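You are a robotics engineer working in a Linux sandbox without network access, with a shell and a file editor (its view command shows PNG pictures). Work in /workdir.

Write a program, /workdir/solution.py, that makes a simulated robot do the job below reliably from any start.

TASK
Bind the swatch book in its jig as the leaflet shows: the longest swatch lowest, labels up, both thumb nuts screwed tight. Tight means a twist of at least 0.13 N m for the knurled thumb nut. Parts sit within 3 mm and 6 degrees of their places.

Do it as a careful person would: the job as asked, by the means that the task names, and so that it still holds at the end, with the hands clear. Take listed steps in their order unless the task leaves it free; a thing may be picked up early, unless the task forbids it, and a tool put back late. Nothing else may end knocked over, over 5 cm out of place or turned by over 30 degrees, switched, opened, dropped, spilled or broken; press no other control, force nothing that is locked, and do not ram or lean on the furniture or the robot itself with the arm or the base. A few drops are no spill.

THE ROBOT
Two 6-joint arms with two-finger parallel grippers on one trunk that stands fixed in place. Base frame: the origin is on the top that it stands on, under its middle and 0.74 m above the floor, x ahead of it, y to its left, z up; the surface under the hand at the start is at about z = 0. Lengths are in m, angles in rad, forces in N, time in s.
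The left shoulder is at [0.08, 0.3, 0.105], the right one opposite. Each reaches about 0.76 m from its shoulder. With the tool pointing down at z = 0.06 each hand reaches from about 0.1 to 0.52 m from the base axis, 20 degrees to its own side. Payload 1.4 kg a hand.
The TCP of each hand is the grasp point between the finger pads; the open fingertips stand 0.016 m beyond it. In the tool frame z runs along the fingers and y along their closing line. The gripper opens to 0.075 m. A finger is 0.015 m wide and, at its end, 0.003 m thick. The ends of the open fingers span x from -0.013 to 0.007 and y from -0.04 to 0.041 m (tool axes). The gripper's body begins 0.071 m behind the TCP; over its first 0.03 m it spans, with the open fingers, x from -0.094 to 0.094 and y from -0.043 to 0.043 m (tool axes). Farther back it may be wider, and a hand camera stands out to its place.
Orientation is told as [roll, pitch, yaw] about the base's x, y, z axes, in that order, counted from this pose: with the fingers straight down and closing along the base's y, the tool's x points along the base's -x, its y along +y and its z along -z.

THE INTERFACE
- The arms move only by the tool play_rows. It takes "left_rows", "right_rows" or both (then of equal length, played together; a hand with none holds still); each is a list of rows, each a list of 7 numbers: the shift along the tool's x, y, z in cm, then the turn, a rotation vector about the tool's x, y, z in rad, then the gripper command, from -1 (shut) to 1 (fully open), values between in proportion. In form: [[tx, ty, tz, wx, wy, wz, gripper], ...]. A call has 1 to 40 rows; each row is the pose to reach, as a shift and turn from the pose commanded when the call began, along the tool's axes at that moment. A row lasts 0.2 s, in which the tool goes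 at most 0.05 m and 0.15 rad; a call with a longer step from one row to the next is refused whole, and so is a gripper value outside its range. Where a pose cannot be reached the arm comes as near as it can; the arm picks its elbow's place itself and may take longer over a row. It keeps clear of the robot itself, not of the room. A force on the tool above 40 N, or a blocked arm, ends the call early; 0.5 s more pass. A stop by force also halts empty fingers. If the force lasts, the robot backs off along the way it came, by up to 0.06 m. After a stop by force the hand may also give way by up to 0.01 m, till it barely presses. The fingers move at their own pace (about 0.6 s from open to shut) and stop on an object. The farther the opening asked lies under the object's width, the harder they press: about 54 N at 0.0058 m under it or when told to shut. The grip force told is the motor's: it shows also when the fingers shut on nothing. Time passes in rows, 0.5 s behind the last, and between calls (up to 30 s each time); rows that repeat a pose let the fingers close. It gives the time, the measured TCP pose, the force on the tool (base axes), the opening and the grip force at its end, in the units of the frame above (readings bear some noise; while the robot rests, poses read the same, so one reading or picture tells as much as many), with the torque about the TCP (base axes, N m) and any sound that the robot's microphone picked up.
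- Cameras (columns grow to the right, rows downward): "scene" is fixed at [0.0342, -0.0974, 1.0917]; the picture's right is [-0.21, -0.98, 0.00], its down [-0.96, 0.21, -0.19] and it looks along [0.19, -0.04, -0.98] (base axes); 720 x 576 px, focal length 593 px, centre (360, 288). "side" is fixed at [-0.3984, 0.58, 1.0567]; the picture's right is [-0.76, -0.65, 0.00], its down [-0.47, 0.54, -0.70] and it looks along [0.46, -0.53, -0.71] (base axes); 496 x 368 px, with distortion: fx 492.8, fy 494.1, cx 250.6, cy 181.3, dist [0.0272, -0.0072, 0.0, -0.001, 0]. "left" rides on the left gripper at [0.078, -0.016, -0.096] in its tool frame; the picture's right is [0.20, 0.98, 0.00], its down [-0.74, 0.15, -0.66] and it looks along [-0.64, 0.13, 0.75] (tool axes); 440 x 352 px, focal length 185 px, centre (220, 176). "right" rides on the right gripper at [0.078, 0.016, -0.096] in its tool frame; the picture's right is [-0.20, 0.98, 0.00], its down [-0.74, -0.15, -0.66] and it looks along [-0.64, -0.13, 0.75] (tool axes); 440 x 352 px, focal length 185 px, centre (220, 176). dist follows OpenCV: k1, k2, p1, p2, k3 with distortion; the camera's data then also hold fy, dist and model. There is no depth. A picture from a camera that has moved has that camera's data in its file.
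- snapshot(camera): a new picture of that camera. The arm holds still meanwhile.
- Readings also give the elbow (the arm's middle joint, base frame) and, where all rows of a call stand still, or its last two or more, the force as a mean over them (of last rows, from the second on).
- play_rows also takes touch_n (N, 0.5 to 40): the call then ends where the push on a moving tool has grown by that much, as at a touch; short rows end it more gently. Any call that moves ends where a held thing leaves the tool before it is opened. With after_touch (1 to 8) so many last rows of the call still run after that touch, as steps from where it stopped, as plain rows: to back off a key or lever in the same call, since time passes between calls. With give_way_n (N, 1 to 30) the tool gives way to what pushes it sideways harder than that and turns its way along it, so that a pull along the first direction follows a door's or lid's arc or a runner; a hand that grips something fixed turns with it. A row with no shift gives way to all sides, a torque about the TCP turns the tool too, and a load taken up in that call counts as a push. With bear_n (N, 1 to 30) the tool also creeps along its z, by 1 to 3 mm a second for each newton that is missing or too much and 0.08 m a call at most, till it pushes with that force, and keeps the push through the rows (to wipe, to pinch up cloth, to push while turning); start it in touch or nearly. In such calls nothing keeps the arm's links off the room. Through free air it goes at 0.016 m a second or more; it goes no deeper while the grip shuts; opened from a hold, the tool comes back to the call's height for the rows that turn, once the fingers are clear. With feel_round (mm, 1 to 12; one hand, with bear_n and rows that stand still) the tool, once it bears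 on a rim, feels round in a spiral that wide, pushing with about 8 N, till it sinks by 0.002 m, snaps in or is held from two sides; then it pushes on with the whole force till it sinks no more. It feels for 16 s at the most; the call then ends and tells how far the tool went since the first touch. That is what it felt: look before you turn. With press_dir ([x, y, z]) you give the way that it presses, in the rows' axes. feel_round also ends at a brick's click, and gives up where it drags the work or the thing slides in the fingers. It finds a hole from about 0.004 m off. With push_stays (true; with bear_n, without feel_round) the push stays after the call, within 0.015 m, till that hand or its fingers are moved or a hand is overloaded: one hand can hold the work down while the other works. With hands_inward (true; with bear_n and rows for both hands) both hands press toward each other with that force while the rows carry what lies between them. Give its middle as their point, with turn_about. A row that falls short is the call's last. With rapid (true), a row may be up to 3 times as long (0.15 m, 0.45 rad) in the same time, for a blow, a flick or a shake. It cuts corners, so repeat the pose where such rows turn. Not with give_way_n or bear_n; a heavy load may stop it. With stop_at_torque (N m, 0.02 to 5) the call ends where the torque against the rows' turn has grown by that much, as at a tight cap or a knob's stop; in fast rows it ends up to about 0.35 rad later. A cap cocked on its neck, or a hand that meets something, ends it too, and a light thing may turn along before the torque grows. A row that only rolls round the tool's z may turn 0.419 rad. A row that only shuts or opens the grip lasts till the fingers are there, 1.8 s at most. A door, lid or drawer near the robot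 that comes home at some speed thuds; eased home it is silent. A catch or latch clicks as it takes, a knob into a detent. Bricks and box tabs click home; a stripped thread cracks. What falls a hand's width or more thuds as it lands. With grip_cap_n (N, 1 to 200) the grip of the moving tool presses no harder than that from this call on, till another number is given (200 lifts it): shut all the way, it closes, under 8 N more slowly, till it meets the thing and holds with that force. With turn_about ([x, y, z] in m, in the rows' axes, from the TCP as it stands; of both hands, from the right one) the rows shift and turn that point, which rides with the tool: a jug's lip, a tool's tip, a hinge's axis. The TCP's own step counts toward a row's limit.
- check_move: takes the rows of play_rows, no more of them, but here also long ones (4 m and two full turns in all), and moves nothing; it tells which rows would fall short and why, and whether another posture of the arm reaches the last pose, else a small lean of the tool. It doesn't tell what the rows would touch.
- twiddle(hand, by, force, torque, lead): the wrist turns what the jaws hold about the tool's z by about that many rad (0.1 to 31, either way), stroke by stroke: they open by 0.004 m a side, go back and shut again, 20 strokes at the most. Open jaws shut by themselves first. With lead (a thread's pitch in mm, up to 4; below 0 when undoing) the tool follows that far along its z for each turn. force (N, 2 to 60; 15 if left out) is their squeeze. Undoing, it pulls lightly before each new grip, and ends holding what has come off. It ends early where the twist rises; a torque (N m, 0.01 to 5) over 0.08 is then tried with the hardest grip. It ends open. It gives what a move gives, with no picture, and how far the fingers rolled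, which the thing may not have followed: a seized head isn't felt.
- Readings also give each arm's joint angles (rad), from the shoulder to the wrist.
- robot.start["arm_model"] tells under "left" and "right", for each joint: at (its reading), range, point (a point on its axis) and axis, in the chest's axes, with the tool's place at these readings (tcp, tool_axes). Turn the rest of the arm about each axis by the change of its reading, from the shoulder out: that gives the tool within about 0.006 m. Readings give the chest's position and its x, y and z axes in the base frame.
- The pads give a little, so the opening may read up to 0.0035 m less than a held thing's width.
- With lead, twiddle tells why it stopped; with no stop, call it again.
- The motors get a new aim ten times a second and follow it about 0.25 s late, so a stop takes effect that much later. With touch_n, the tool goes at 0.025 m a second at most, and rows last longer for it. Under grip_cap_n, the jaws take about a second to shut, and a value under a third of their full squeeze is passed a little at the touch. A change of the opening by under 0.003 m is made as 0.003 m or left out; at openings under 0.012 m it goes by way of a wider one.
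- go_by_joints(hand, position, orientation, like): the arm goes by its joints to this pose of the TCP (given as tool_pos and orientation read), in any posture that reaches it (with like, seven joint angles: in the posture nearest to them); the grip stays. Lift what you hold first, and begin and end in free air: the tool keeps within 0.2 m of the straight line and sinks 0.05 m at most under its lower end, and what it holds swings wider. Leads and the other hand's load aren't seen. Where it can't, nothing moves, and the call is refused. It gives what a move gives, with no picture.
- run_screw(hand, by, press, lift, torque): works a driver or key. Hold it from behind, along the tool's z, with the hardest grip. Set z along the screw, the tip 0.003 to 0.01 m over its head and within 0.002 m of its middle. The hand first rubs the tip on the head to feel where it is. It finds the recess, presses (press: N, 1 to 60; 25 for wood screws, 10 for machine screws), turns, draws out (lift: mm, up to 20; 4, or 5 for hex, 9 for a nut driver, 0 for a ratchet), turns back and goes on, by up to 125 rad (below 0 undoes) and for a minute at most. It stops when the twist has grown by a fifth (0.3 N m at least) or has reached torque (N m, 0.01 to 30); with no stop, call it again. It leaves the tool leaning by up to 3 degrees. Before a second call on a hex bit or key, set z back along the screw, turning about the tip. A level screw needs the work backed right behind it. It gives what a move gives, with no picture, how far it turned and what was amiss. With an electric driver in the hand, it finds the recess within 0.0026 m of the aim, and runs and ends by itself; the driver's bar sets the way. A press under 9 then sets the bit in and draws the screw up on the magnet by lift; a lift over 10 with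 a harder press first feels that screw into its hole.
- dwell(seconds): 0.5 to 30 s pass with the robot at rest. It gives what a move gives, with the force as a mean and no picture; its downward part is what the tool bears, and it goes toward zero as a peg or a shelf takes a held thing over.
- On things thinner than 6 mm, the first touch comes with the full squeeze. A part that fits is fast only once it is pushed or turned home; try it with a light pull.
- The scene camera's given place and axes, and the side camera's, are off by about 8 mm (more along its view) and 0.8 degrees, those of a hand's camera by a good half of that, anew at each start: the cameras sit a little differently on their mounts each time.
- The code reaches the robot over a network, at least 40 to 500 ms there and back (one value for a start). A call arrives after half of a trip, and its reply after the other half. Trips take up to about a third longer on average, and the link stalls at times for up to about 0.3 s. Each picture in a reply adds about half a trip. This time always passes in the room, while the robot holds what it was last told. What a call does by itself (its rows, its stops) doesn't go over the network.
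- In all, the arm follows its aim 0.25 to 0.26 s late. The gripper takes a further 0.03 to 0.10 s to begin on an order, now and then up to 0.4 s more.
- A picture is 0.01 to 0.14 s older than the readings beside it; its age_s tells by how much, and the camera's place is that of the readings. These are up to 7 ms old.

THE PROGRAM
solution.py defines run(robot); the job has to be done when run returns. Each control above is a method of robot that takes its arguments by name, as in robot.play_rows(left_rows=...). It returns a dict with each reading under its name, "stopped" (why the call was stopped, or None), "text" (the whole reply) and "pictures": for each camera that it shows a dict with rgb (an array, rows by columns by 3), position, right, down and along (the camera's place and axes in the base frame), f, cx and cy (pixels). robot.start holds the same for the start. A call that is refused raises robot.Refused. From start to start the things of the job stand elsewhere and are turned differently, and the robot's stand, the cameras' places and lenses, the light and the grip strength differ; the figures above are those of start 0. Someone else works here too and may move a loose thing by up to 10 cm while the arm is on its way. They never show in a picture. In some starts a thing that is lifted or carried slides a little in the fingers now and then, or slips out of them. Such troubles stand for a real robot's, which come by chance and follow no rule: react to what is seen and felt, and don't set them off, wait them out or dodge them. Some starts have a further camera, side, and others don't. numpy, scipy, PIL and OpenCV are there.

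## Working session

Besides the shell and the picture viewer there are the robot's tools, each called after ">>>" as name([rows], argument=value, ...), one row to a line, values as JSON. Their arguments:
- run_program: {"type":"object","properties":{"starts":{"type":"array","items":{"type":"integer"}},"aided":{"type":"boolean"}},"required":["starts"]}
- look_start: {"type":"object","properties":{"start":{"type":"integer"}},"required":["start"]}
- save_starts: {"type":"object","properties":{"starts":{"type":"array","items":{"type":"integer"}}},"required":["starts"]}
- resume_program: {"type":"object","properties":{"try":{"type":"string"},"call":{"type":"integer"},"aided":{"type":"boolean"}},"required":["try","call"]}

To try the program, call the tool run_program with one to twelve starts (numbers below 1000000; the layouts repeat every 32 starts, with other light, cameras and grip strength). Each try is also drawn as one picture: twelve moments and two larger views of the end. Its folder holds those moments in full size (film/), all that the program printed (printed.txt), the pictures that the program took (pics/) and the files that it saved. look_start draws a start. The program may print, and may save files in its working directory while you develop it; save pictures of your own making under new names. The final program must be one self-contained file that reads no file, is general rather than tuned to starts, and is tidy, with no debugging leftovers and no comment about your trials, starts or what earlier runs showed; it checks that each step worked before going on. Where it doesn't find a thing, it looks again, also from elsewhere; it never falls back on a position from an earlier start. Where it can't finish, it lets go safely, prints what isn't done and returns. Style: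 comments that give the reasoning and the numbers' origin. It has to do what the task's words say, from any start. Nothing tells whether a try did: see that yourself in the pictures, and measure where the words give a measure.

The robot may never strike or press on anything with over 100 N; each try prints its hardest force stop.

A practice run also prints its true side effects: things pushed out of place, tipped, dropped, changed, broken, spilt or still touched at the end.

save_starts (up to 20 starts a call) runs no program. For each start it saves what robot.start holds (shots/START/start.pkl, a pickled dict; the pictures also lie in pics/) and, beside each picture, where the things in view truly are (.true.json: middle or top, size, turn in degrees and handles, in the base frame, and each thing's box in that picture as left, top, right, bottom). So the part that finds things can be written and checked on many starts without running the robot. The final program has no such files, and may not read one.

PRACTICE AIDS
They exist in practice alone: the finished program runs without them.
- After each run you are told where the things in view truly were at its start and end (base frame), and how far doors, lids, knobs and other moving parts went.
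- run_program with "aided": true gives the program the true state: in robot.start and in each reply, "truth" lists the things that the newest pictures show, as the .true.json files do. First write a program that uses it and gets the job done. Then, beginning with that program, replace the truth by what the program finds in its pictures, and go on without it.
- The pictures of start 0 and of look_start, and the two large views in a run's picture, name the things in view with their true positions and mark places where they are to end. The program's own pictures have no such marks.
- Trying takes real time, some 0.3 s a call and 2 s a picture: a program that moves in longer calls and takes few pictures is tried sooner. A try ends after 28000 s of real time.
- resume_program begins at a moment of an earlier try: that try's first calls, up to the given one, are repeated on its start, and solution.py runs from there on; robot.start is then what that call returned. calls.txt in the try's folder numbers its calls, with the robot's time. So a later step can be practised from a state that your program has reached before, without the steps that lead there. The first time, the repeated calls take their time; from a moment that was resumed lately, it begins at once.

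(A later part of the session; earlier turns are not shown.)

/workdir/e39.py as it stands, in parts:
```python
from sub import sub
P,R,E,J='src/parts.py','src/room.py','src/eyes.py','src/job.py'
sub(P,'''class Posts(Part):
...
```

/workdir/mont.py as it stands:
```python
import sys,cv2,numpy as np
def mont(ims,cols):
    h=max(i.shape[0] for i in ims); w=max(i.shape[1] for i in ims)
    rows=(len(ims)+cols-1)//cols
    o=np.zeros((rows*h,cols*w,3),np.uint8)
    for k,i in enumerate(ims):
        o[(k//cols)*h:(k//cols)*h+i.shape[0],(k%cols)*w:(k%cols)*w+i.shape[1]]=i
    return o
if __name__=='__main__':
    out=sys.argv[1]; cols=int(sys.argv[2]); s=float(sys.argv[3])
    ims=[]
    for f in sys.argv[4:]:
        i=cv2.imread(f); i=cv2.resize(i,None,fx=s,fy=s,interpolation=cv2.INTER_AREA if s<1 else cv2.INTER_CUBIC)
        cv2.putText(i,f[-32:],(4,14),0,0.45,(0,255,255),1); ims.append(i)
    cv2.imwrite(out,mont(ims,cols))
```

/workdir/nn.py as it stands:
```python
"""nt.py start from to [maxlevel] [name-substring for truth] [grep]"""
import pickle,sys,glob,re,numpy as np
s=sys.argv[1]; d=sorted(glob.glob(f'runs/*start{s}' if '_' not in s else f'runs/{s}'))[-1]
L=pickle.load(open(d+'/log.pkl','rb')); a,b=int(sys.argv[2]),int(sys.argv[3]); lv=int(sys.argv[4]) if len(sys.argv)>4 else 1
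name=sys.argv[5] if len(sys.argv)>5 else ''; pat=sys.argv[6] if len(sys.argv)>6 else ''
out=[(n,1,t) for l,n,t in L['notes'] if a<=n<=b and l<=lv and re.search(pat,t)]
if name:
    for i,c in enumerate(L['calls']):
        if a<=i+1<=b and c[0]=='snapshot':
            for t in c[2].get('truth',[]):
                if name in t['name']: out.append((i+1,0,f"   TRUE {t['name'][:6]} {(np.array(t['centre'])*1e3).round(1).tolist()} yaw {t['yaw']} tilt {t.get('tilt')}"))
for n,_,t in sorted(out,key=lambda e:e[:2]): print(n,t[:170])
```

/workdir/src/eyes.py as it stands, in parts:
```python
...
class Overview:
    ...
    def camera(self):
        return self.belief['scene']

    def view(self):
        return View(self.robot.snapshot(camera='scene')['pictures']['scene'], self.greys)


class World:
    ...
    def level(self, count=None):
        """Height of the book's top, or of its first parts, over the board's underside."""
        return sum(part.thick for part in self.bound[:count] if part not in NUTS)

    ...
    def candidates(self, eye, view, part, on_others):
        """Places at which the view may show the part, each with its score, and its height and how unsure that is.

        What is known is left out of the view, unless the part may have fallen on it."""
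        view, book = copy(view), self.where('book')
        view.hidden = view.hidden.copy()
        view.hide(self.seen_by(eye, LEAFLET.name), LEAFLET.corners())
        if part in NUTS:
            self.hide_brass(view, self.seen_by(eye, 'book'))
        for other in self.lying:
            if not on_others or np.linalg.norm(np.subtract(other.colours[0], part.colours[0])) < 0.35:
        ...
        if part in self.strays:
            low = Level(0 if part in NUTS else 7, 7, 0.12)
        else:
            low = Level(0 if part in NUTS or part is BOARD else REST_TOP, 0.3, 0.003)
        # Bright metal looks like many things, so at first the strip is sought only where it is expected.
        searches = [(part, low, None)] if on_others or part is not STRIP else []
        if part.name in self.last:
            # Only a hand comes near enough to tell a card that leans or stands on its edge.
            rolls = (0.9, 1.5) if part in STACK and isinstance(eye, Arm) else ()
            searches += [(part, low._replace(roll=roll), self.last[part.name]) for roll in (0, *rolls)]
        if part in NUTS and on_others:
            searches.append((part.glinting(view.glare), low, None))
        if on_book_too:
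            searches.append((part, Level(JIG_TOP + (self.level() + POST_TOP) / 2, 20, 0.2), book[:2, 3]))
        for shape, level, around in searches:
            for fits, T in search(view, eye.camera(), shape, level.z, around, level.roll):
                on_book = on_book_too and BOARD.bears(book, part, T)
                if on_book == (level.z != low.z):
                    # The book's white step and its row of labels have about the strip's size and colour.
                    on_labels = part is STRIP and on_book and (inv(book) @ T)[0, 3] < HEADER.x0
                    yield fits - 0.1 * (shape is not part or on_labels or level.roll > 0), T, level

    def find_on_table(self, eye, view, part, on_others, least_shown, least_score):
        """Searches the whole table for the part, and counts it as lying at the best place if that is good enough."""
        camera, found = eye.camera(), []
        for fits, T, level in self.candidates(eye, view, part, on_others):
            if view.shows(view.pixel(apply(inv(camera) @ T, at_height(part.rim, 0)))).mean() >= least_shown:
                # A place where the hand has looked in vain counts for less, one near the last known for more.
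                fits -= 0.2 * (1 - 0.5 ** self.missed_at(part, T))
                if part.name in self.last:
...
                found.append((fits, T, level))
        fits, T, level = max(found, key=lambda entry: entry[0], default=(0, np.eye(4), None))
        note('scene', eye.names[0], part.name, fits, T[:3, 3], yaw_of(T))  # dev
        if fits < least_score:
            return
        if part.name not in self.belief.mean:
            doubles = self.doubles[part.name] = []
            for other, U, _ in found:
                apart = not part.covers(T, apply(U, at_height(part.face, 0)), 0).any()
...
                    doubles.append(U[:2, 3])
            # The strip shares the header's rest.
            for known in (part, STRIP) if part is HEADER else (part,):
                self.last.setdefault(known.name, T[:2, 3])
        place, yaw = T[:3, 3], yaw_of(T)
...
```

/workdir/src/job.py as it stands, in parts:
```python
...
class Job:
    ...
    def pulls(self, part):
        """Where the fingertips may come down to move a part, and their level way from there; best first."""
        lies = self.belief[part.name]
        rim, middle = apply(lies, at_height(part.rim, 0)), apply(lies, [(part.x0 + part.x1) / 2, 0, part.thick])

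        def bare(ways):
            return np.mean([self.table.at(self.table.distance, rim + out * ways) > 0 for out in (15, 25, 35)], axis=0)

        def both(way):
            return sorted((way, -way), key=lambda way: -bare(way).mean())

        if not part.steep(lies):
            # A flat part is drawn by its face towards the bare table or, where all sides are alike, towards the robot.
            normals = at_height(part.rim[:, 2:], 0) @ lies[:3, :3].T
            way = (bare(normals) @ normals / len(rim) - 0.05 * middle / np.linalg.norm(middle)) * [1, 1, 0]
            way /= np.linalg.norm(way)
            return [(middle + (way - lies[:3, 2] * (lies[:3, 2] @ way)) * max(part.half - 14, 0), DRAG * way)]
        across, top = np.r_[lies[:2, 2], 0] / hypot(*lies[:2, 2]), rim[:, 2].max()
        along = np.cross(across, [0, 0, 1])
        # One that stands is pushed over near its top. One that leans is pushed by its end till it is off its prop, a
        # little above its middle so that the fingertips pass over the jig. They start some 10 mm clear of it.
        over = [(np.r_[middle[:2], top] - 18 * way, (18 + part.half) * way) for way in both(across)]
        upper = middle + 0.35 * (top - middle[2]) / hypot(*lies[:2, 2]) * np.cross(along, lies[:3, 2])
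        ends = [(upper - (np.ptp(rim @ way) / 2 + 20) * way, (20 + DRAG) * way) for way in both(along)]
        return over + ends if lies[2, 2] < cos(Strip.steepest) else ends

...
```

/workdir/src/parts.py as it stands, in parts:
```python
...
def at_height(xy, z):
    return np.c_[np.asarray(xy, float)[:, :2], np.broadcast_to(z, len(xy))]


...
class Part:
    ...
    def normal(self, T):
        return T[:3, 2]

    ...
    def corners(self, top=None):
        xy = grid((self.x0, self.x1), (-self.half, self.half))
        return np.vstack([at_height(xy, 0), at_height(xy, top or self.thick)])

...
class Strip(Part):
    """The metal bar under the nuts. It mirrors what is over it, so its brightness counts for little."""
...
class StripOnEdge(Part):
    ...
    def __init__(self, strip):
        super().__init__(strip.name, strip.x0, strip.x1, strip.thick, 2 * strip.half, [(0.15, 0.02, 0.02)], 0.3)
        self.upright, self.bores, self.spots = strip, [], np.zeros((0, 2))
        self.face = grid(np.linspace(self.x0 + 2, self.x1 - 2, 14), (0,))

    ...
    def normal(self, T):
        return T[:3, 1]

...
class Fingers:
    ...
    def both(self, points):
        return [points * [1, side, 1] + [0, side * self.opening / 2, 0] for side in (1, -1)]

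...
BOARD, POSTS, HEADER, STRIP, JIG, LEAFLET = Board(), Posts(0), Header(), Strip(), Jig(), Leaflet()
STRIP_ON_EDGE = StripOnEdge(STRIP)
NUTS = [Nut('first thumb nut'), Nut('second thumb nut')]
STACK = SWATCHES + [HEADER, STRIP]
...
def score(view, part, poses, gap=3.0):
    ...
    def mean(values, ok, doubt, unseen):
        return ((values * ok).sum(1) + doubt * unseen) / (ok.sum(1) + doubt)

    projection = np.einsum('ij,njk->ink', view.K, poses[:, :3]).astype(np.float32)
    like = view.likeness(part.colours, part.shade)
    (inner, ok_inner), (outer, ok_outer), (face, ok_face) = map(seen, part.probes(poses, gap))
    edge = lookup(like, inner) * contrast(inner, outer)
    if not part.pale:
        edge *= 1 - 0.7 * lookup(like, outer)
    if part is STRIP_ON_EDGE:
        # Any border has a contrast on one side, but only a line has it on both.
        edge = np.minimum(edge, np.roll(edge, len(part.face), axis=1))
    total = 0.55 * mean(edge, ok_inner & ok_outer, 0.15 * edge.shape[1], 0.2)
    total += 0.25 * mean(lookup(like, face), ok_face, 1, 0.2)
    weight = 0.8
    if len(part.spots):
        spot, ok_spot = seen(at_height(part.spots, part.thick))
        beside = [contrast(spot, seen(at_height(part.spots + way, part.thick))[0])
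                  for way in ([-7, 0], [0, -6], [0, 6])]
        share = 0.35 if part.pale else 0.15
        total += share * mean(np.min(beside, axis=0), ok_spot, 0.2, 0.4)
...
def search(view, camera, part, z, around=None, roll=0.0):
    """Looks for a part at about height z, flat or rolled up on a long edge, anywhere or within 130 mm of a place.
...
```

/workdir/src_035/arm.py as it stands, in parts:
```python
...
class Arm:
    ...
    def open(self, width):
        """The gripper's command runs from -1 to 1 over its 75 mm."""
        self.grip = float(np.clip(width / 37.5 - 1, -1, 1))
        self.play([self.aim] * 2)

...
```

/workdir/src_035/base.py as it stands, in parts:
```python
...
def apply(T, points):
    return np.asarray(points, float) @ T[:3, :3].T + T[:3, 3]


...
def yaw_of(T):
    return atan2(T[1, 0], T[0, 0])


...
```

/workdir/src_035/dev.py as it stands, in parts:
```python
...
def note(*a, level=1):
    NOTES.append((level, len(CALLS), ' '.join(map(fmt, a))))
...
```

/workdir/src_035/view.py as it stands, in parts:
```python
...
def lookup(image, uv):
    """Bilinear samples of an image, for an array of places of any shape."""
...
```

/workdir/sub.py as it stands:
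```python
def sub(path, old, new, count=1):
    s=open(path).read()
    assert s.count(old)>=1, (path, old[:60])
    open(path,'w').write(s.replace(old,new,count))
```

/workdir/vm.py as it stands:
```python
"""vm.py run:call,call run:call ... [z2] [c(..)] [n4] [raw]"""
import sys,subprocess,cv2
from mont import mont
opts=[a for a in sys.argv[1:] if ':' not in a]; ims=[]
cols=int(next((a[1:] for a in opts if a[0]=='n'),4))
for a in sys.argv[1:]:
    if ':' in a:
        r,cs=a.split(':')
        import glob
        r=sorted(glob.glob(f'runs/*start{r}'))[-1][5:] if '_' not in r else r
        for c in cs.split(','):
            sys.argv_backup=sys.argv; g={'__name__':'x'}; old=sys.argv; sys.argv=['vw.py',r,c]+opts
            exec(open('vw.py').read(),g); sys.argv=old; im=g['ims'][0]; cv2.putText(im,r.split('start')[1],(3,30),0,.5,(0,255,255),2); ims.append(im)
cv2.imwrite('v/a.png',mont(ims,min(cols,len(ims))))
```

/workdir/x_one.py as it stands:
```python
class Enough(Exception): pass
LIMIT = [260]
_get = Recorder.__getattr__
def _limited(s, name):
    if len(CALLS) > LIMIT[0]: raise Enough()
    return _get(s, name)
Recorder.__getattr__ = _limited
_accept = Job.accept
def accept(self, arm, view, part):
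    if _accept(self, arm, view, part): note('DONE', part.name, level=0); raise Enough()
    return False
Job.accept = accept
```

```bash
cd /workdir && python - <<'EOF'
from sub import sub
sub('src/parts.py','''        # Any border has a contrast on one side, but only a line has it on both.
        edge = np.minimum(edge, np.roll(edge, len(part.face), axis=1))
''','''        # Any border has a contrast, but only a bright line is darker on both sides.
        edge *= np.clip((lookup(view.tints, inner) - lookup(view.tints, outer))[..., 0] / 0.08, 0, 1)
        edge = np.minimum(edge, np.roll(edge, len(part.face), axis=1))
''')
EOF
python t_edge.py | cut -c1-130
```

```text
[(10, 571), ('t13', 584), ('t29', 600), ('t54', 625), ('t83', 654), ('t118', 689), ('t143', 714)]
    true 0.59 [402.88 -96.9    2.  ] [-0.07  0.04  0.02]
7 scene 0.3 0.59 405,-90,69 a0.58 | 0.51 396,-115,69 a0.20 | 0.50 413,-75,65 a0.51 | 0.36 433,-76,23 a0.51 tint [-0.06  0.03  0.01
    true 0.62 [401.79 -99.68   2.  ] [-0.09  0.05  0.03]
7 scene 0.4 0.62 403,-97,69 a0.60 | 0.57 409,-82,69 a0.18 | 0.54 396,-114,69 a0.57 | 0.44 409,-66,80 a0.58 tint [-0.07  0.04  0.02
    true 0.76 [ 401.95 -101.03    2.  ] [-0.16  0.04  0.03]
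44 left 0.3 0.76 402,-101,68 a0.83 | 0.63 409,-83,69 a0.41 | 0.59 396,-117,69 a0.49 | 0.45 420,-55,68 a0.26 tint [-0.17  0.04  0.0
    true 0.83 [ 401.96 -101.02    2.  ] [-0.16  0.04  0.03]
44 left 0.4 0.83 402,-101,68 a0.83 | 0.66 396,-116,68 a0.47 | 0.64 411,-78,69 a0.37 | 0.50 420,-55,69 a0.36 tint [-0.17  0.04  0.0
    true 0.78 [ 400.81 -101.59    2.  ] [-0.14  0.03  0.03]
73 left 0.3 0.78 401,-102,68 a0.91 | 0.60 410,-79,69 a0.29 | 0.58 393,-121,68 a0.46 | 0.47 276,-74,59 a0.00 tint [-0.14  0.03  0.0
    true 0.84 [ 400.76 -101.53    2.  ] [-0.14  0.03  0.03]
73 left 0.4 0.84 401,-102,68 a0.91 | 0.64 409,-81,69 a0.30 | 0.52 418,-61,66 a0.47 | 0.50 278,-76,53 a0.00 tint [-0.14  0.03  0.03
    true 0.76 [ 402.57 -104.02    2.  ] [-0.17  0.03  0.03]
102 left 0.3 0.76 403,-104,68 a0.85 | 0.64 409,-88,68 a0.56 | 0.58 396,-120,68 a0.34 | 0.51 418,-68,67 a0.40 tint [-0.18  0.03  0.
    true 0.83 [ 402.64 -104.13    2.  ] [-0.17  0.03  0.03]
102 left 0.4 0.83 403,-104,68 a0.85 | 0.65 397,-120,68 a0.46 | 0.65 411,-83,68 a0.51 | 0.51 418,-65,68 a0.40 tint [-0.17  0.03  0.
    true 0.62 [ 399.62 -103.53    2.  ] [-0.03  0.01 -0.01]
13 right 0.3 0.75 389,-130,68 a0.78 | 0.63 380,-148,66 a0.43 | 0.62 400,-103,68 a0.83 tint [-0.02  0.1   0.11]
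    true 0.63 [ 399.59 -103.53    2.  ] [-0.03  0.01 -0.01]
13 right 0.4 0.75 388,-130,67 a0.78 | 0.63 400,-103,68 a0.83 | 0.57 385,-155,79 a0.22 tint [-0.03  0.1   0.12]
    true 0.84 [ 399.45 -102.06    2.  ] [ 0.17  0.02 -0.01]
112 right 0.3 0.79 398,-107,68 a0.25 | 0.73 390,-125,68 a0.72 | 0.71 404,-90,68 a0.14 | 0.64 381,-144,62 a0.37 tint [0.14 0.03 0.0
    true 0.84 [ 399.45 -102.06    2.  ] [ 0.17  0.02 -0.01]
112 right 0.4 0.83 400,-102,68 a0.24 | 0.73 390,-125,68 a0.15 | 0.66 381,-144,62 a0.37 | 0.56 411,-74,67 a0.32 tint [ 0.17  0.02 -
    true 0.82 [ 399.69 -103.65    2.  ] [0.01 0.03 0.01]
54 left 0.3 0.81 398,-108,68 a0.62 | 0.63 409,-81,68 a0.29 | 0.49 412,-66,75 a0.34 | 0.38 434,-91,147 a0.24 tint [0.02 0.04 0.03]
    true 0.83 [ 399.76 -103.63    2.  ] [0.01 0.03 0.01]
54 left 0.4 0.83 400,-104,68 a0.77 | 0.69 393,-119,67 a0.29 | 0.65 409,-81,68 a0.29 | 0.49 410,-61,81 a0.50 tint [0.01 0.03 0.01]
    true 0.86 [ 400.42 -103.94    2.  ] [0.02 0.03 0.01]
29 right 0.3 0.86 400,-104,68 a0.60 | 0.74 406,-89,68 a0.46 | 0.57 391,-126,68 a0.41 | 0.54 416,-66,68 a0.12 tint [0.02 0.03 0.01]
    true 0.87 [ 400.39 -104.01    2.  ] [0.02 0.03 0.01]
29 right 0.4 0.87 401,-104,68 a0.58 | 0.71 408,-85,68 a0.33 | 0.57 413,-71,71 a0.20 tint [0.01 0.02 0.01]
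    true 0.83 [ 399.73 -103.97    2.  ] [ 0.26  0.02 -0.01]
83 left 0.3 0.83 400,-104,67 a1.00 | 0.79 391,-124,67 a0.81 | 0.76 407,-88,67 a0.58 | 0.67 416,-65,73 a0.71 tint [ 0.26  0.02 -0.0
    true 0.84 [ 400.99 -101.52    2.  ] [ 0.3   0.02 -0.02]
83 left 0.4 0.84 401,-102,66 a1.00 | 0.80 392,-122,67 a0.81 | 0.78 407,-88,67 a0.58 | 0.69 416,-65,73 a0.71 tint [ 0.26  0.02 -0.0
    true 0.37 [ 394.07 -104.63    2.  ] [-0.28  0.01 -0.01]
135 right 0.3 0.57 384,-58,100 a0.48 | 0.43 434,-29,78 a0.05 | 0.39 395,-80,163 a0.21 | 0.39 366,-76,175 a0.38 tint [-0.64  0.04  
    true 0.44 [ 394.14 -104.83    2.  ] [-0.28  0.01 -0.01]
135 right 0.4 0.60 386,-57,96 a0.48 | 0.52 388,-102,91 a0.53 | 0.48 386,-73,104 a0.08 | 0.42 432,-40,77 a0.12 tint [-0.46  0.07  0
```

```bash
cd /workdir && cat > e40.py <<'EOF'
from sub import sub
P,R,E,J='src/parts.py','src/room.py','src/eyes.py','src/job.py'
sub(P,"[(0.15, 0.02, 0.02)], 0.3)","[(0.1, 0.02, 0.02)], 0.4)")
sub(E,'''        """Places at which the view may show the part, each with its score, and its height and how unsure that is.
''','''        """Places at which the view may show the part, each with its score, its level and the part as it lies there.
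''')
sub(E,'''            rolls = (0.9, 1.5) if part in STACK and isinstance(eye, Arm) else ()
            searches += [(part, low._replace(roll=roll), self.last[part.name]) for roll in (0, *rolls)]
''','''            rolls = (0.9, 1.5) if part in STACK and part is not STRIP and isinstance(eye, Arm) else ()
            searches += [(part, low._replace(roll=roll), self.last[part.name]) for roll in (0, *rolls)]
            if part is STRIP and on_others:
                searches.append((STRIP_ON_EDGE, low, self.last[part.name]))
''')
sub(E,"or level.roll > 0), T, level\n","or level.roll > 0), T, level, lies\n")
sub(E,'''            for fits, T in search(view, eye.camera(), shape, level.z, around, level.roll):
''','''            lies = part if part in NUTS else shape
            for fits, T in search(view, eye.camera(), shape, level.z, around, level.roll):
''')
sub(E,"        for fits, T, level in self.candidates(","        for fits, T, level, lies in self.candidates(")
sub(E,"at_height(part.rim, 0)))).mean() >= least_shown","at_height(lies.rim, 0)))).mean() >= least_shown")
sub(E,"found.append((fits, T, level))","found.append((fits, T, level, lies))")
sub(E,"        fits, T, level = max(found, key=lambda entry: entry[0], default=(0, np.eye(4), None))\n        note('scene', eye.names[0], part.name, fits, T[:3, 3], yaw_of(T))",
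      "        fits, T, level, part = max(found, key=lambda entry: entry[0], default=(0, np.eye(4), None, part))\n        note('scene', eye.names[0], part.name, fits, T[:3, 3], yaw_of(T), type(part).__name__, level.roll if level else '')")
sub(E,"for other, U, _ in found:","for other, U, _, _ in found:")
sub(J,'''        across, top = np.r_[lies[:2, 2], 0] / hypot(*lies[:2, 2]), rim[:, 2].max()
''','''        normal, top = part.normal(lies), apply(lies, part.corners())[:, 2].max()
        across = np.r_[normal[:2], 0] / hypot(*normal[:2])
''')
sub(J,"(18 + part.half) * way) for way in both(across)]","32 * way) for way in both(across)]")
sub(J,"/ hypot(*lies[:2, 2]) * np.cross(along, lies[:3, 2])","/ hypot(*normal[:2]) * np.cross(along, normal)")
sub(J,"if lies[2, 2] < cos(Strip.steepest) else","if normal[2] < cos(radians(60)) else")
EOF
python e40.py; python build.py; python t_lint.py; python build.py resume 033_start1029 t571 x_old.py x_one.py; sed -n '/def candidates/,/def missed_at/p' src/eyes.py
```

```text
2593 lines
unused [('run', 2482)]
local unused probes 382 {'poses'}
local unused steep 455 {'T'}
local unused probes 461 {'poses'}
local unused outline 615 {'eye'}
undefined {'refusal'}
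2496 lines; over 120: 0 max 120
no docstring: []
resume at call 571
2617 lines
    def candidates(self, eye, view, part, on_others):
        """Places at which the view may show the part, each with its score, its level and the part as it lies there.

        What is known is left out of the view, unless the part may have fallen on it."""
        view, book = copy(view), self.where('book')
        view.hidden = view.hidden.copy()
        view.hide(self.seen_by(eye, LEAFLET.name), LEAFLET.corners())
        if part in NUTS:
            self.hide_brass(view, self.seen_by(eye, 'book'))
        for other in self.lying:
            if not on_others or np.linalg.norm(np.subtract(other.colours[0], part.colours[0])) < 0.35:
                view.hide(self.seen_by(eye, other.name), other.corners(POST_TOP if other is BOARD else None), 1)
        on_book_too = bool(self.bound) and on_others and (part not in NUTS or STRIP in self.bound)
        if self.bound and not on_book_too:
            view.hide(self.seen_by(eye, 'book'), BOARD.corners(POST_TOP), 1)
        if part in self.strays:
            low = Level(0 if part in NUTS else 7, 7, 0.12)
        else:
            low = Level(0 if part in NUTS or part is BOARD else REST_TOP, 0.3, 0.003)
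        # Bright metal looks like many things, so at first the strip is sought only where it is expected.
        searches = [(part, low, None)] if on_others or part is not STRIP else []
        if part.name in self.last:
            # Only a hand comes near enough to tell a card that leans or stands on its edge.
            rolls = (0.9, 1.5) if part in STACK and part is not STRIP and isinstance(eye, Arm) else ()
            searches += [(part, low._replace(roll=roll), self.last[part.name]) for roll in (0, *rolls)]
            if part is STRIP and on_others:
                searches.append((STRIP_ON_EDGE, low, self.last[part.name]))
        if part in NUTS and on_others:
            searches.append((part.glinting(view.glare), low, None))
        if on_book_too:
            searches.append((part, Level(JIG_TOP + (self.level() + POST_TOP) / 2, 20, 0.2), book[:2, 3]))
        for shape, level, around in searches:
            lies = part if part in NUTS else shape
            for fits, T in search(view, eye.camera(), shape, level.z, around, level.roll):
                on_book = on_book_too and BOARD.bears(book, part, T)
                if on_book == (level.z != low.z):
                    # The book's white step and its row of labels have about the strip's size and colour.
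                    on_labels = part is STRIP and on_book and (inv(book) @ T)[0, 3] < HEADER.x0
                    yield fits - 0.1 * (shape is not part or on_labels or level.roll > 0), T, level, lies

    def find_on_table(self, eye, view, part, on_others, least_shown, least_score):
        """Searches the whole table for the part, and counts it as lying at the best place if that is good enough."""
        camera, found = eye.camera(), []
        for fits, T, level, lies in self.candidates(eye, view, part, on_others):
            if view.shows(view.pixel(apply(inv(camera) @ T, at_height(lies.rim, 0)))).mean() >= least_shown:
                # A place where the hand has looked in vain counts for less, one near the last known for more.
                fits -= 0.2 * (1 - 0.5 ** self.missed_at(part, T))
                if part.name in self.last:
                    fits += 0.15 * np.exp(-np.sum((T[:2, 3] - self.last[part.name]) ** 2) / 150 ** 2) - 0.05
                found.append((fits, T, level, lies))
        fits, T, level, part = max(found, key=lambda entry: entry[0], default=(0, np.eye(4), None, part))
        note('scene', eye.names[0], part.name, fits, T[:3, 3], yaw_of(T), type(part).__name__, level.roll if level else '')  # dev
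        if fits < least_score:
            return
        if part.name not in self.belief.mean:
            doubles = self.doubles[part.name] = []
            for other, U, _, _ in found:
                apart = not part.covers(T, apply(U, at_height(part.face, 0)), 0).any()
                if other > 0.55 and apart and all(np.linalg.norm(U[:2, 3] - at) > 25 for at in doubles):
                    doubles.append(U[:2, 3])
            # The strip shares the header's rest.
            for known in (part, STRIP) if part is HEADER else (part,):
                self.last.setdefault(known.name, T[:2, 3])
        place, yaw = T[:3, 3], yaw_of(T)
        if level.z < JIG_TOP and not level.roll and JIG.bears(self.belief[JIG.name], part, T):
            level = level._replace(z=JIG_TOP + 2, sigma=2.5)
            place = place + (camera[:3, 3] - place) * (level.z - place[2]) / (camera[2, 3] - place[2])
        if not part.two_ended:
            # From so far, the header and the strip are taken to lie the way round that they last did.
            was = yaw_of(self.belief.mean.get(part.name, self.belief[JIG.name]))
            yaw = was + (yaw - was + pi / 2) % pi - pi / 2
        unsure = sigmas(40, level.sigma, level.tilt, 0.3) * part.freedom
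        self.belief.restart(part.name, T if level.roll else flat(*place[:2], level.z, yaw), unsure)
        self.refine(eye, view, part)
        # The hand does not see the far end of a long swatch, but a white label on a colour shows even from here.
        if part in self.lost and part in SWATCHES and not part.pale:
            part, swapped = posture(view, part, self.seen_by(eye, part.name))
            if swapped:
                self.belief.mean[part.name] = self.belief[part.name] @ part.end_for_end
        self.lying.append(part)

    def missed_at(self, part, T):
```

>>> resume_program(try="033_start1029", call=571, aided=true)

```text
start 1029: the program ran to its end; ended at 1847 s after 261 calls; force stops 0; side effects: none; picture: runs/039_start1029/film.png
truly, at the start (base frame, m): back board middle [0.36, 0.163, 0.025], turned 12.0 degrees; black swatch card middle [0.286, -0.329, 0.014], turned -85.0 degrees; blue swatch card middle [0.187, 0.229, 0.014], turned -93.0 degrees; green swatch card middle [0.197, 0.398, 0.014], turned -93.0 degrees; red swatch card middle [0.272, -0.159, 0.014], turned -85.0 degrees; orange swatch card middle [0.192, 0.313, 0.014], turned -93.0 degrees; yellow swatch card middle [0.293, -0.413, 0.014], turned -85.0 degrees; pink swatch card middle [0.182, 0.144, 0.014], turned -93.0 degrees; white swatch card middle [0.541, -0.27, 0.002], turned 92.0 degrees; header card middle [0.4, -0.13, 0.014], turned -90.0 degrees; binding strip middle [0.4, -0.21, 0.014], turned -90.0 degrees; knurled thumb nut middle [0.469, -0.057, 0.007], turned -63.0 degrees; knurled thumb nut middle [0.084, -0.135, 0.007], turned 99.0 degrees; ribbed rest middle [0.282, -0.284, 0.006], turned -85.0 degrees; ribbed rest middle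 [0.4, -0.165, 0.006], turned -90.0 degrees; ribbed rest middle [0.189, 0.268, 0.006], turned -93.0 degrees
truly, at the end (base frame, m): back board middle [0.3, -0.001, 0.035], turned -90.0 degrees; black swatch card middle [0.29, 0.0, 0.016], turned -90.0 degrees; blue swatch card middle [0.296, -0.002, 0.02], turned -90.0 degrees; green swatch card middle [0.303, -0.002, 0.024], turned -90.0 degrees; red swatch card middle [0.309, 0.0, 0.028], turned -90.0 degrees; orange swatch card middle [0.314, 0.0, 0.032], turned -90.0 degrees; yellow swatch card middle [0.321, 0.0, 0.036], turned -90.0 degrees; pink swatch card middle [0.327, -0.001, 0.04], turned -90.0 degrees; white swatch card middle [0.332, 0.0, 0.044], turned -90.0 degrees; header card middle [0.341, -0.001, 0.047], turned -90.0 degrees; binding strip middle [0.408, -0.104, 0.013], turned 77.0 degrees; knurled thumb nut middle [0.469, -0.057, 0.007], turned -63.0 degrees; knurled thumb nut middle [0.084, -0.135, 0.007], turned 99.0 degrees; ribbed rest middle [0.403, -0.168, 0.006], turned -90.0 degrees; binding leaflet middle [0.604, 0.028, 0.133], turned -90.0 degrees; ribbed rest middle [0.282, -0.282, 0.006], turned -85.0 degrees
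calls 261 troubles 12 ['ile "solution.py", line 2610, in _limited\n    if len(CALLS) > LIMIT[0]: raise Enough()\n                              ^^^^^^^^^^^^^^\n<run_path>.Enough\n']
```

```bash
cd /workdir && python nn.py 039_start1029 0 260 1 | grep -v -E "trim|jig|posts|ink|ends|held|enter|in place" | head -70 | cut -c1-150
```

```text
3   find binding strip score 0.31 agree 0.20 0.15 off [-0.49 -0.20 -0.37 -0.50 -0.56 -0.26]
7 scene scene binding strip 0.62 [399.9 -98.1 7.0] 1.20 StripOnEdge 0.00
8 DRAG binding strip right [-29.7 12.0 0.00] tilt 0.00 at [417.0 -103.9 25.0] tool x [0.49 -0.85 0.17] of 4
14   find binding strip score 0.15 agree 0.52 0.37 off [-1.33 -0.25 -2.2 -0.00 0.05 -1.13]
14   find binding strip score 0.15 agree 0.54 0.34 off [-0.68 -0.50 0.02 1.88 -3.9 -1.78]
14 TROUBLE the binding strip is not where it was
18   find binding strip score 0.31 agree 0.17 0.11 off [-0.86 0.50 0.40 -0.23 -2.0 -0.81]
22 scene scene binding strip 0.61 [430.7 -69.2 7.0] 0.58 Strip 0
22 PICK binding strip right cost 0.34 G -2.1 -10.0 flip False
35   find binding strip score 0.44 agree 0.37 0.35 off [-0.68 0.24 -0.19 22.7 7.1 0.61]
35   find binding strip score 0.67 agree 0.36 0.39 off [-55.2 13.3 20.2 -18.1 9.7 -50.0]
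37   find binding strip score 0.52 agree 0.24 0.33 off [10.0 5.8 -0.42 19.2 10.4 4.1]
37   find binding strip score 0.62 agree 0.24 0.25 off [4.4 5.3 4.0 -42.6 -2.0 43.5]
37 TROUBLE the binding strip is not where it was
42   find binding strip score 0.33 agree 0.15 0.17 off [-1.00 0.60 -0.96 0.04 -1.11 -1.29]
46 scene scene binding strip 0.61 [400.4 -67.2 7.0] 1.18 Strip 0
46 PICK binding strip right cost 0.39 G -2.1 -10.0 flip False
52   find binding strip score 0.56 agree 0.30 0.47 off [-12.5 -6.2 3.6 -0.76 -0.79 10.7]
52   find binding strip score 0.58 agree 0.32 0.38 off [-11.7 -2.0 7.8 2.4 5.5 2.6]
52 TROUBLE the binding strip is not where it was
55   find binding strip score 0.32 agree 0.16 0.19 off [-0.94 0.13 -1.60 0.58 1.15 -0.87]
61 scene scene binding strip 0.62 [431.0 -62.2 7.0] 0.50 Strip 0
61 PICK binding strip right cost 2.8 G -4.1 -20.0 flip False
74   find binding strip score 0.45 agree 0.26 0.18 off [4.9 -1.24 -6.9 8.1 -4.6 -1.58]
74   find binding strip score 0.63 agree 0.26 0.26 off [-42.0 16.3 0.82 -0.34 5.8 30.2]
74 TROUBLE the binding strip is not where it was
77   find binding strip score 0.31 agree 0.15 0.14 off [0.51 -1.22 -0.20 -0.81 1.37 -0.88]
81 scene scene binding strip 0.56 [477.5 -31.0 7.0] 0.70 Strip 0
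81 scene scene binding strip 0.56 [477.5 -31.0 7.0] 0.70 Strip 0
87 scene left arm binding strip 0.64 [434.5 -110.4 7.0] 2.3 Strip 0
87 PICK binding strip right cost 2.1 G 0.00 -0.00 flip False
103   find binding strip score 0.45 agree 0.24 0.22 off [-1.67 0.26 3.7 -4.5 4.1 -4.9]
103   find binding strip score 0.47 agree 0.19 0.46 off [91.5 14.2 5.7 16.8 18.0 15.0]
103 TROUBLE the binding strip is not where it was
108   find binding strip score 0.31 agree 0.17 0.21 off [-1.12 -0.64 -2.2 -1.01 3.1 -0.49]
112 scene scene binding strip 0.56 [479.1 -31.8 7.0] 0.64 Strip 0
112 scene scene binding strip 0.56 [479.1 -31.8 7.0] 0.64 Strip 0
118 scene left arm binding strip 0.70 [375.8 -26.1 54.1] 2.8 Strip 0.00
118 PICK binding strip left cost 0.24 G -2.1 -10.0 flip False
128   find binding strip score 0.69 agree 0.29 0.34 off [-22.6 -14.1 68.1 6.8 7.4 -12.4]
128   find binding strip score 0.30 agree 0.29 0.23 off [-3.8 -0.49 5.6 -3.9 4.8 -0.45]
128 TROUBLE the left arm cannot take up the pose
128 PICK binding strip right cost 1.20 G -2.1 -10.0 flip False
144   find binding strip score 0.49 agree 0.17 0.37 off [2.1 6.3 2.6 -1.89 0.10 14.3]
144   find binding strip score 0.57 agree 0.24 0.29 off [-25.2 -9.3 -1.92 -74.4 11.1 -15.5]
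144 TROUBLE the binding strip is not where it was
147   find binding strip score 0.33 agree 0.17 0.14 off [-0.60 -0.37 0.36 -0.39 -3.1 -0.07]
151 scene scene binding strip 0.60 [289.5 10.7 54.1] 1.83 Strip 0.00
151 PICK binding strip left cost 25.2 G 0.00 -0.00 flip False
164   find binding strip score 0.57 agree 0.33 0.55 off [14.7 0.79 -22.3 10.5 -12.1 -27.8]
164   find binding strip score 0.61 agree 0.35 0.23 off [-2.8 -1.09 4.1 -5.2 -1.35 -0.23]
164 TROUBLE the binding strip is not where it was
167   find binding strip score 0.32 agree 0.13 0.16 off [-1.78 -0.72 -1.94 0.11 0.36 -1.60]
171 scene scene binding strip 0.56 [503.4 476.7 7.0] 1.59 Strip 0.00
171 scene scene binding strip 0.56 [503.4 476.7 7.0] 1.59 Strip 0.00
177 scene left arm binding strip 0.63 [489.4 422.7 7.0] 1.98 Strip 0.00
177 PICK binding strip left cost 0.07 G 0.00 -0.00 flip False
181   find binding strip score 0.35 agree 0.32 0.32 off [-3.4 -0.54 5.0 2.3 -4.5 -2.2]
181   find binding strip score 0.53 agree 0.28 0.31 off [-18.2 36.3 -9.6 9.1 -19.8 14.0]
181 TROUBLE the binding strip is not where it was
185   find binding strip score 0.31 agree 0.11 0.11 off [-0.76 -0.48 -1.17 0.39 0.03 -0.67]
189 scene scene binding strip 0.56 [503.6 476.4 7.0] 1.59 Strip 0.00
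189 scene scene binding strip 0.56 [503.6 476.4 7.0] 1.59 Strip 0.00
195 scene left arm binding strip 0.59 [590.6 583.3 7.0] 0.93 Strip 0.00
199 PICK binding strip left cost 5.4 G 8.0 42.0 slant False tip False spot [340.0 160.0 1.31]
205   find binding strip score 0.46 agree 0.01 0.19 off [36.5 14.2 9.0 1.66 -0.32 -10.5]
205   find binding strip score 0.54 agree 0.07 0.10 off [18.8 6.2 30.9 -24.9 50.6 -29.1]
205 TROUBLE the binding strip is not where it was
209   find binding strip score 0.31 agree 0.18 0.10 off [-1.78 -0.12 0.95 0.78 -4.6 -3.8]
213 scene scene binding strip 0.57 [503.8 476.2 7.0] 1.59 Strip 0.00
```

```bash
cd /workdir && python vm.py 039_start1029:14,87,118,35,128,177 z1.2 n3
```

```text
(no output)
```

View /workdir/v/a.png

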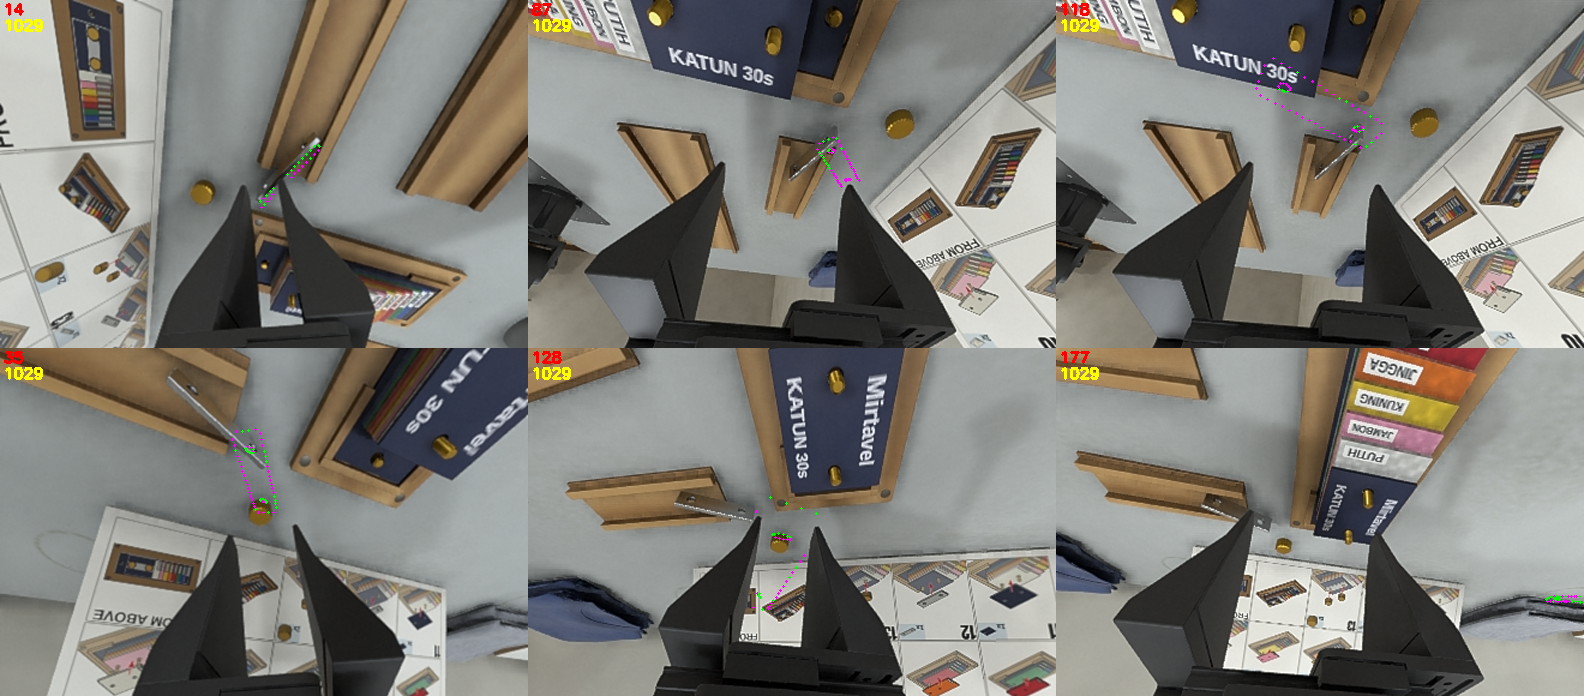

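```bash
cd /workdir && python - <<'EOF'
import glob,re,numpy as np
rows=[]
for d in sorted(glob.glob('runs/03[345]_*')):
    if d[-4:] in('1036',) or d=='runs/033_start1029': continue
    N=[l.rstrip('\n').split(' ',2) for l in open(d+'/notes.txt') if re.match(r'\d \d+ ',l)]
    picking=False; cur=[]
    for l,n,t in N:
        if t.startswith('PICK binding'): picking=True; cur=[]
        elif picking and 'find binding strip' in t:
            m=re.search(r'score (\S+) agree (\S+) (\S+)',t); cur.append((int(n),float(m[1]),max(float(m[2]),float(m[3]))))
        elif picking and t.strip().startswith('shut'):
            picking=False
            if float(t.split()[1])>10:
                best={}
                for n,s,a in cur: best[n]=max(best.get(n,(0,0)),(a,s))
                rows+=[(a,s,d[5:],n) for n,(a,s) in best.items()]
        elif t.startswith('TROUBLE'): picking=False
rows.sort(); print(len(rows)); print(rows[:14]); print(sorted(rows,key=lambda r:r[1])[:6])
EOF
```

```text
Traceback (most recent call last):
  File "<stdin>", line 10, in <module>
TypeError: 'NoneType' object is not subscriptable
```

```bash
cd /workdir && ls && wc -l src/*.py && cat build.py
```

```text
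build.py
cases
crop.py
data.py
e1.py
e2.py
e3.py
e36.py
e37.py
e38.py
e39.py
e4.py
e40.py
e5.py
e6.py
ev_0.pkl
ev_1.pkl
got22.pkl
missq.pkl
mont.py
nn.py
o1.txt
o2.txt
old
ortho.py
pics
prof.txt
replay.py
runs
shots
show.py
sol_019.py
sol_020.py
sol_024.py
sol_030.py
sol_031.py
sol_033.py
sol_035.py
sol_new.py
sol_pre.py
solution.py
src
src_019
src_020
src_024
src_030
src_031
src_033
src_035
src_pre_tidy
start0
story.py
sub.py
t_depth.py
t_dither.py
t_div.py
t_drops.py
t_edge.py
t_enter.py
t_enter2.py
t_ev.py
t_flip.py
t_ghost.py
t_held.py
t_ink.py
t_j.py
t_lag.py
t_lagmax.py
t_land.py
t_layouts.py
t_leaf.py
t_leaf2.py
t_leaf3.py
t_lib.py
t_lint.py
t_lystat.py
t_missq.py
t_near.py
t_near2.py
t_nut.py
t_nut2.py
t_nutcol.py
t_nutdepth.py
t_one.py
t_pin.py
t_plan.py
t_post.py
t_post2.py
t_print.py
t_prof.py
t_q2.py
t_reach.py
t_route.py
t_route2.py
t_same.py
t_scene.py
t_self.py
t_self2.py
t_self3.py
t_self4.py
t_short.py
t_shots.py
t_spot.py
t_strip.py
t_tilt.py
t_tilt2.py
t_tint.py
t_touch.py
t_twist.py
t_wb.py
t_white.py
t_wl2.py
t_wl3.py
t_wlabel.py
tints.pkl
v
vm.py
vw.py
white.pkl
x_dither.py
x_flip.py
x_fric.py
x_nut.py
x_nut2.py
x_old.py
x_one.py
x_self.py
zoom.py
   253 src/arm.py
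   150 src/base.py
    76 src/belief.py
    66 src/collect.py
    57 src/dev.py
   415 src/eyes.py
   862 src/job.py
   514 src/parts.py
   137 src/room.py
   129 src/view.py
  2659 total
import sys
MODS=('base','view','parts','belief','arm','room','eyes','job')
def source(dev=True):
    s=''.join(open(f'/workdir/src/{n}.py').read() for n in MODS+(('dev',) if dev else ()))
    return s if dev else ''.join(l for l in s.splitlines(True) if not l.rstrip().endswith('# dev'))
if __name__=='__main__':
    s=source('final' not in sys.argv)
    if 'resume' in sys.argv:
        import pickle,zlib,base64
        k=sys.argv.index('resume'); key=sys.argv[k+2]
        call,blob=pickle.load(open(f'runs/{sys.argv[k+1]}/log.pkl','rb'))['states'][int(key) if key.isdigit() else key]
        s+=f"import zlib, base64\nBLOB = base64.b64decode({base64.b64encode(blob)!r})\nBASE[0] = {call}\ndef real_run(robot):\n    job = restore(robot, BLOB); print(job.work()); [job.park(a) for a in job.arms]\n"
        print('resume at call',call)
    for extra in sys.argv[1:]:
        if extra.endswith('.py'): s+=open(extra).read()
    compile(s,'solution.py','exec'); open('/workdir/solution.py','w').write(s); print(len(s.splitlines()),'lines')
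```

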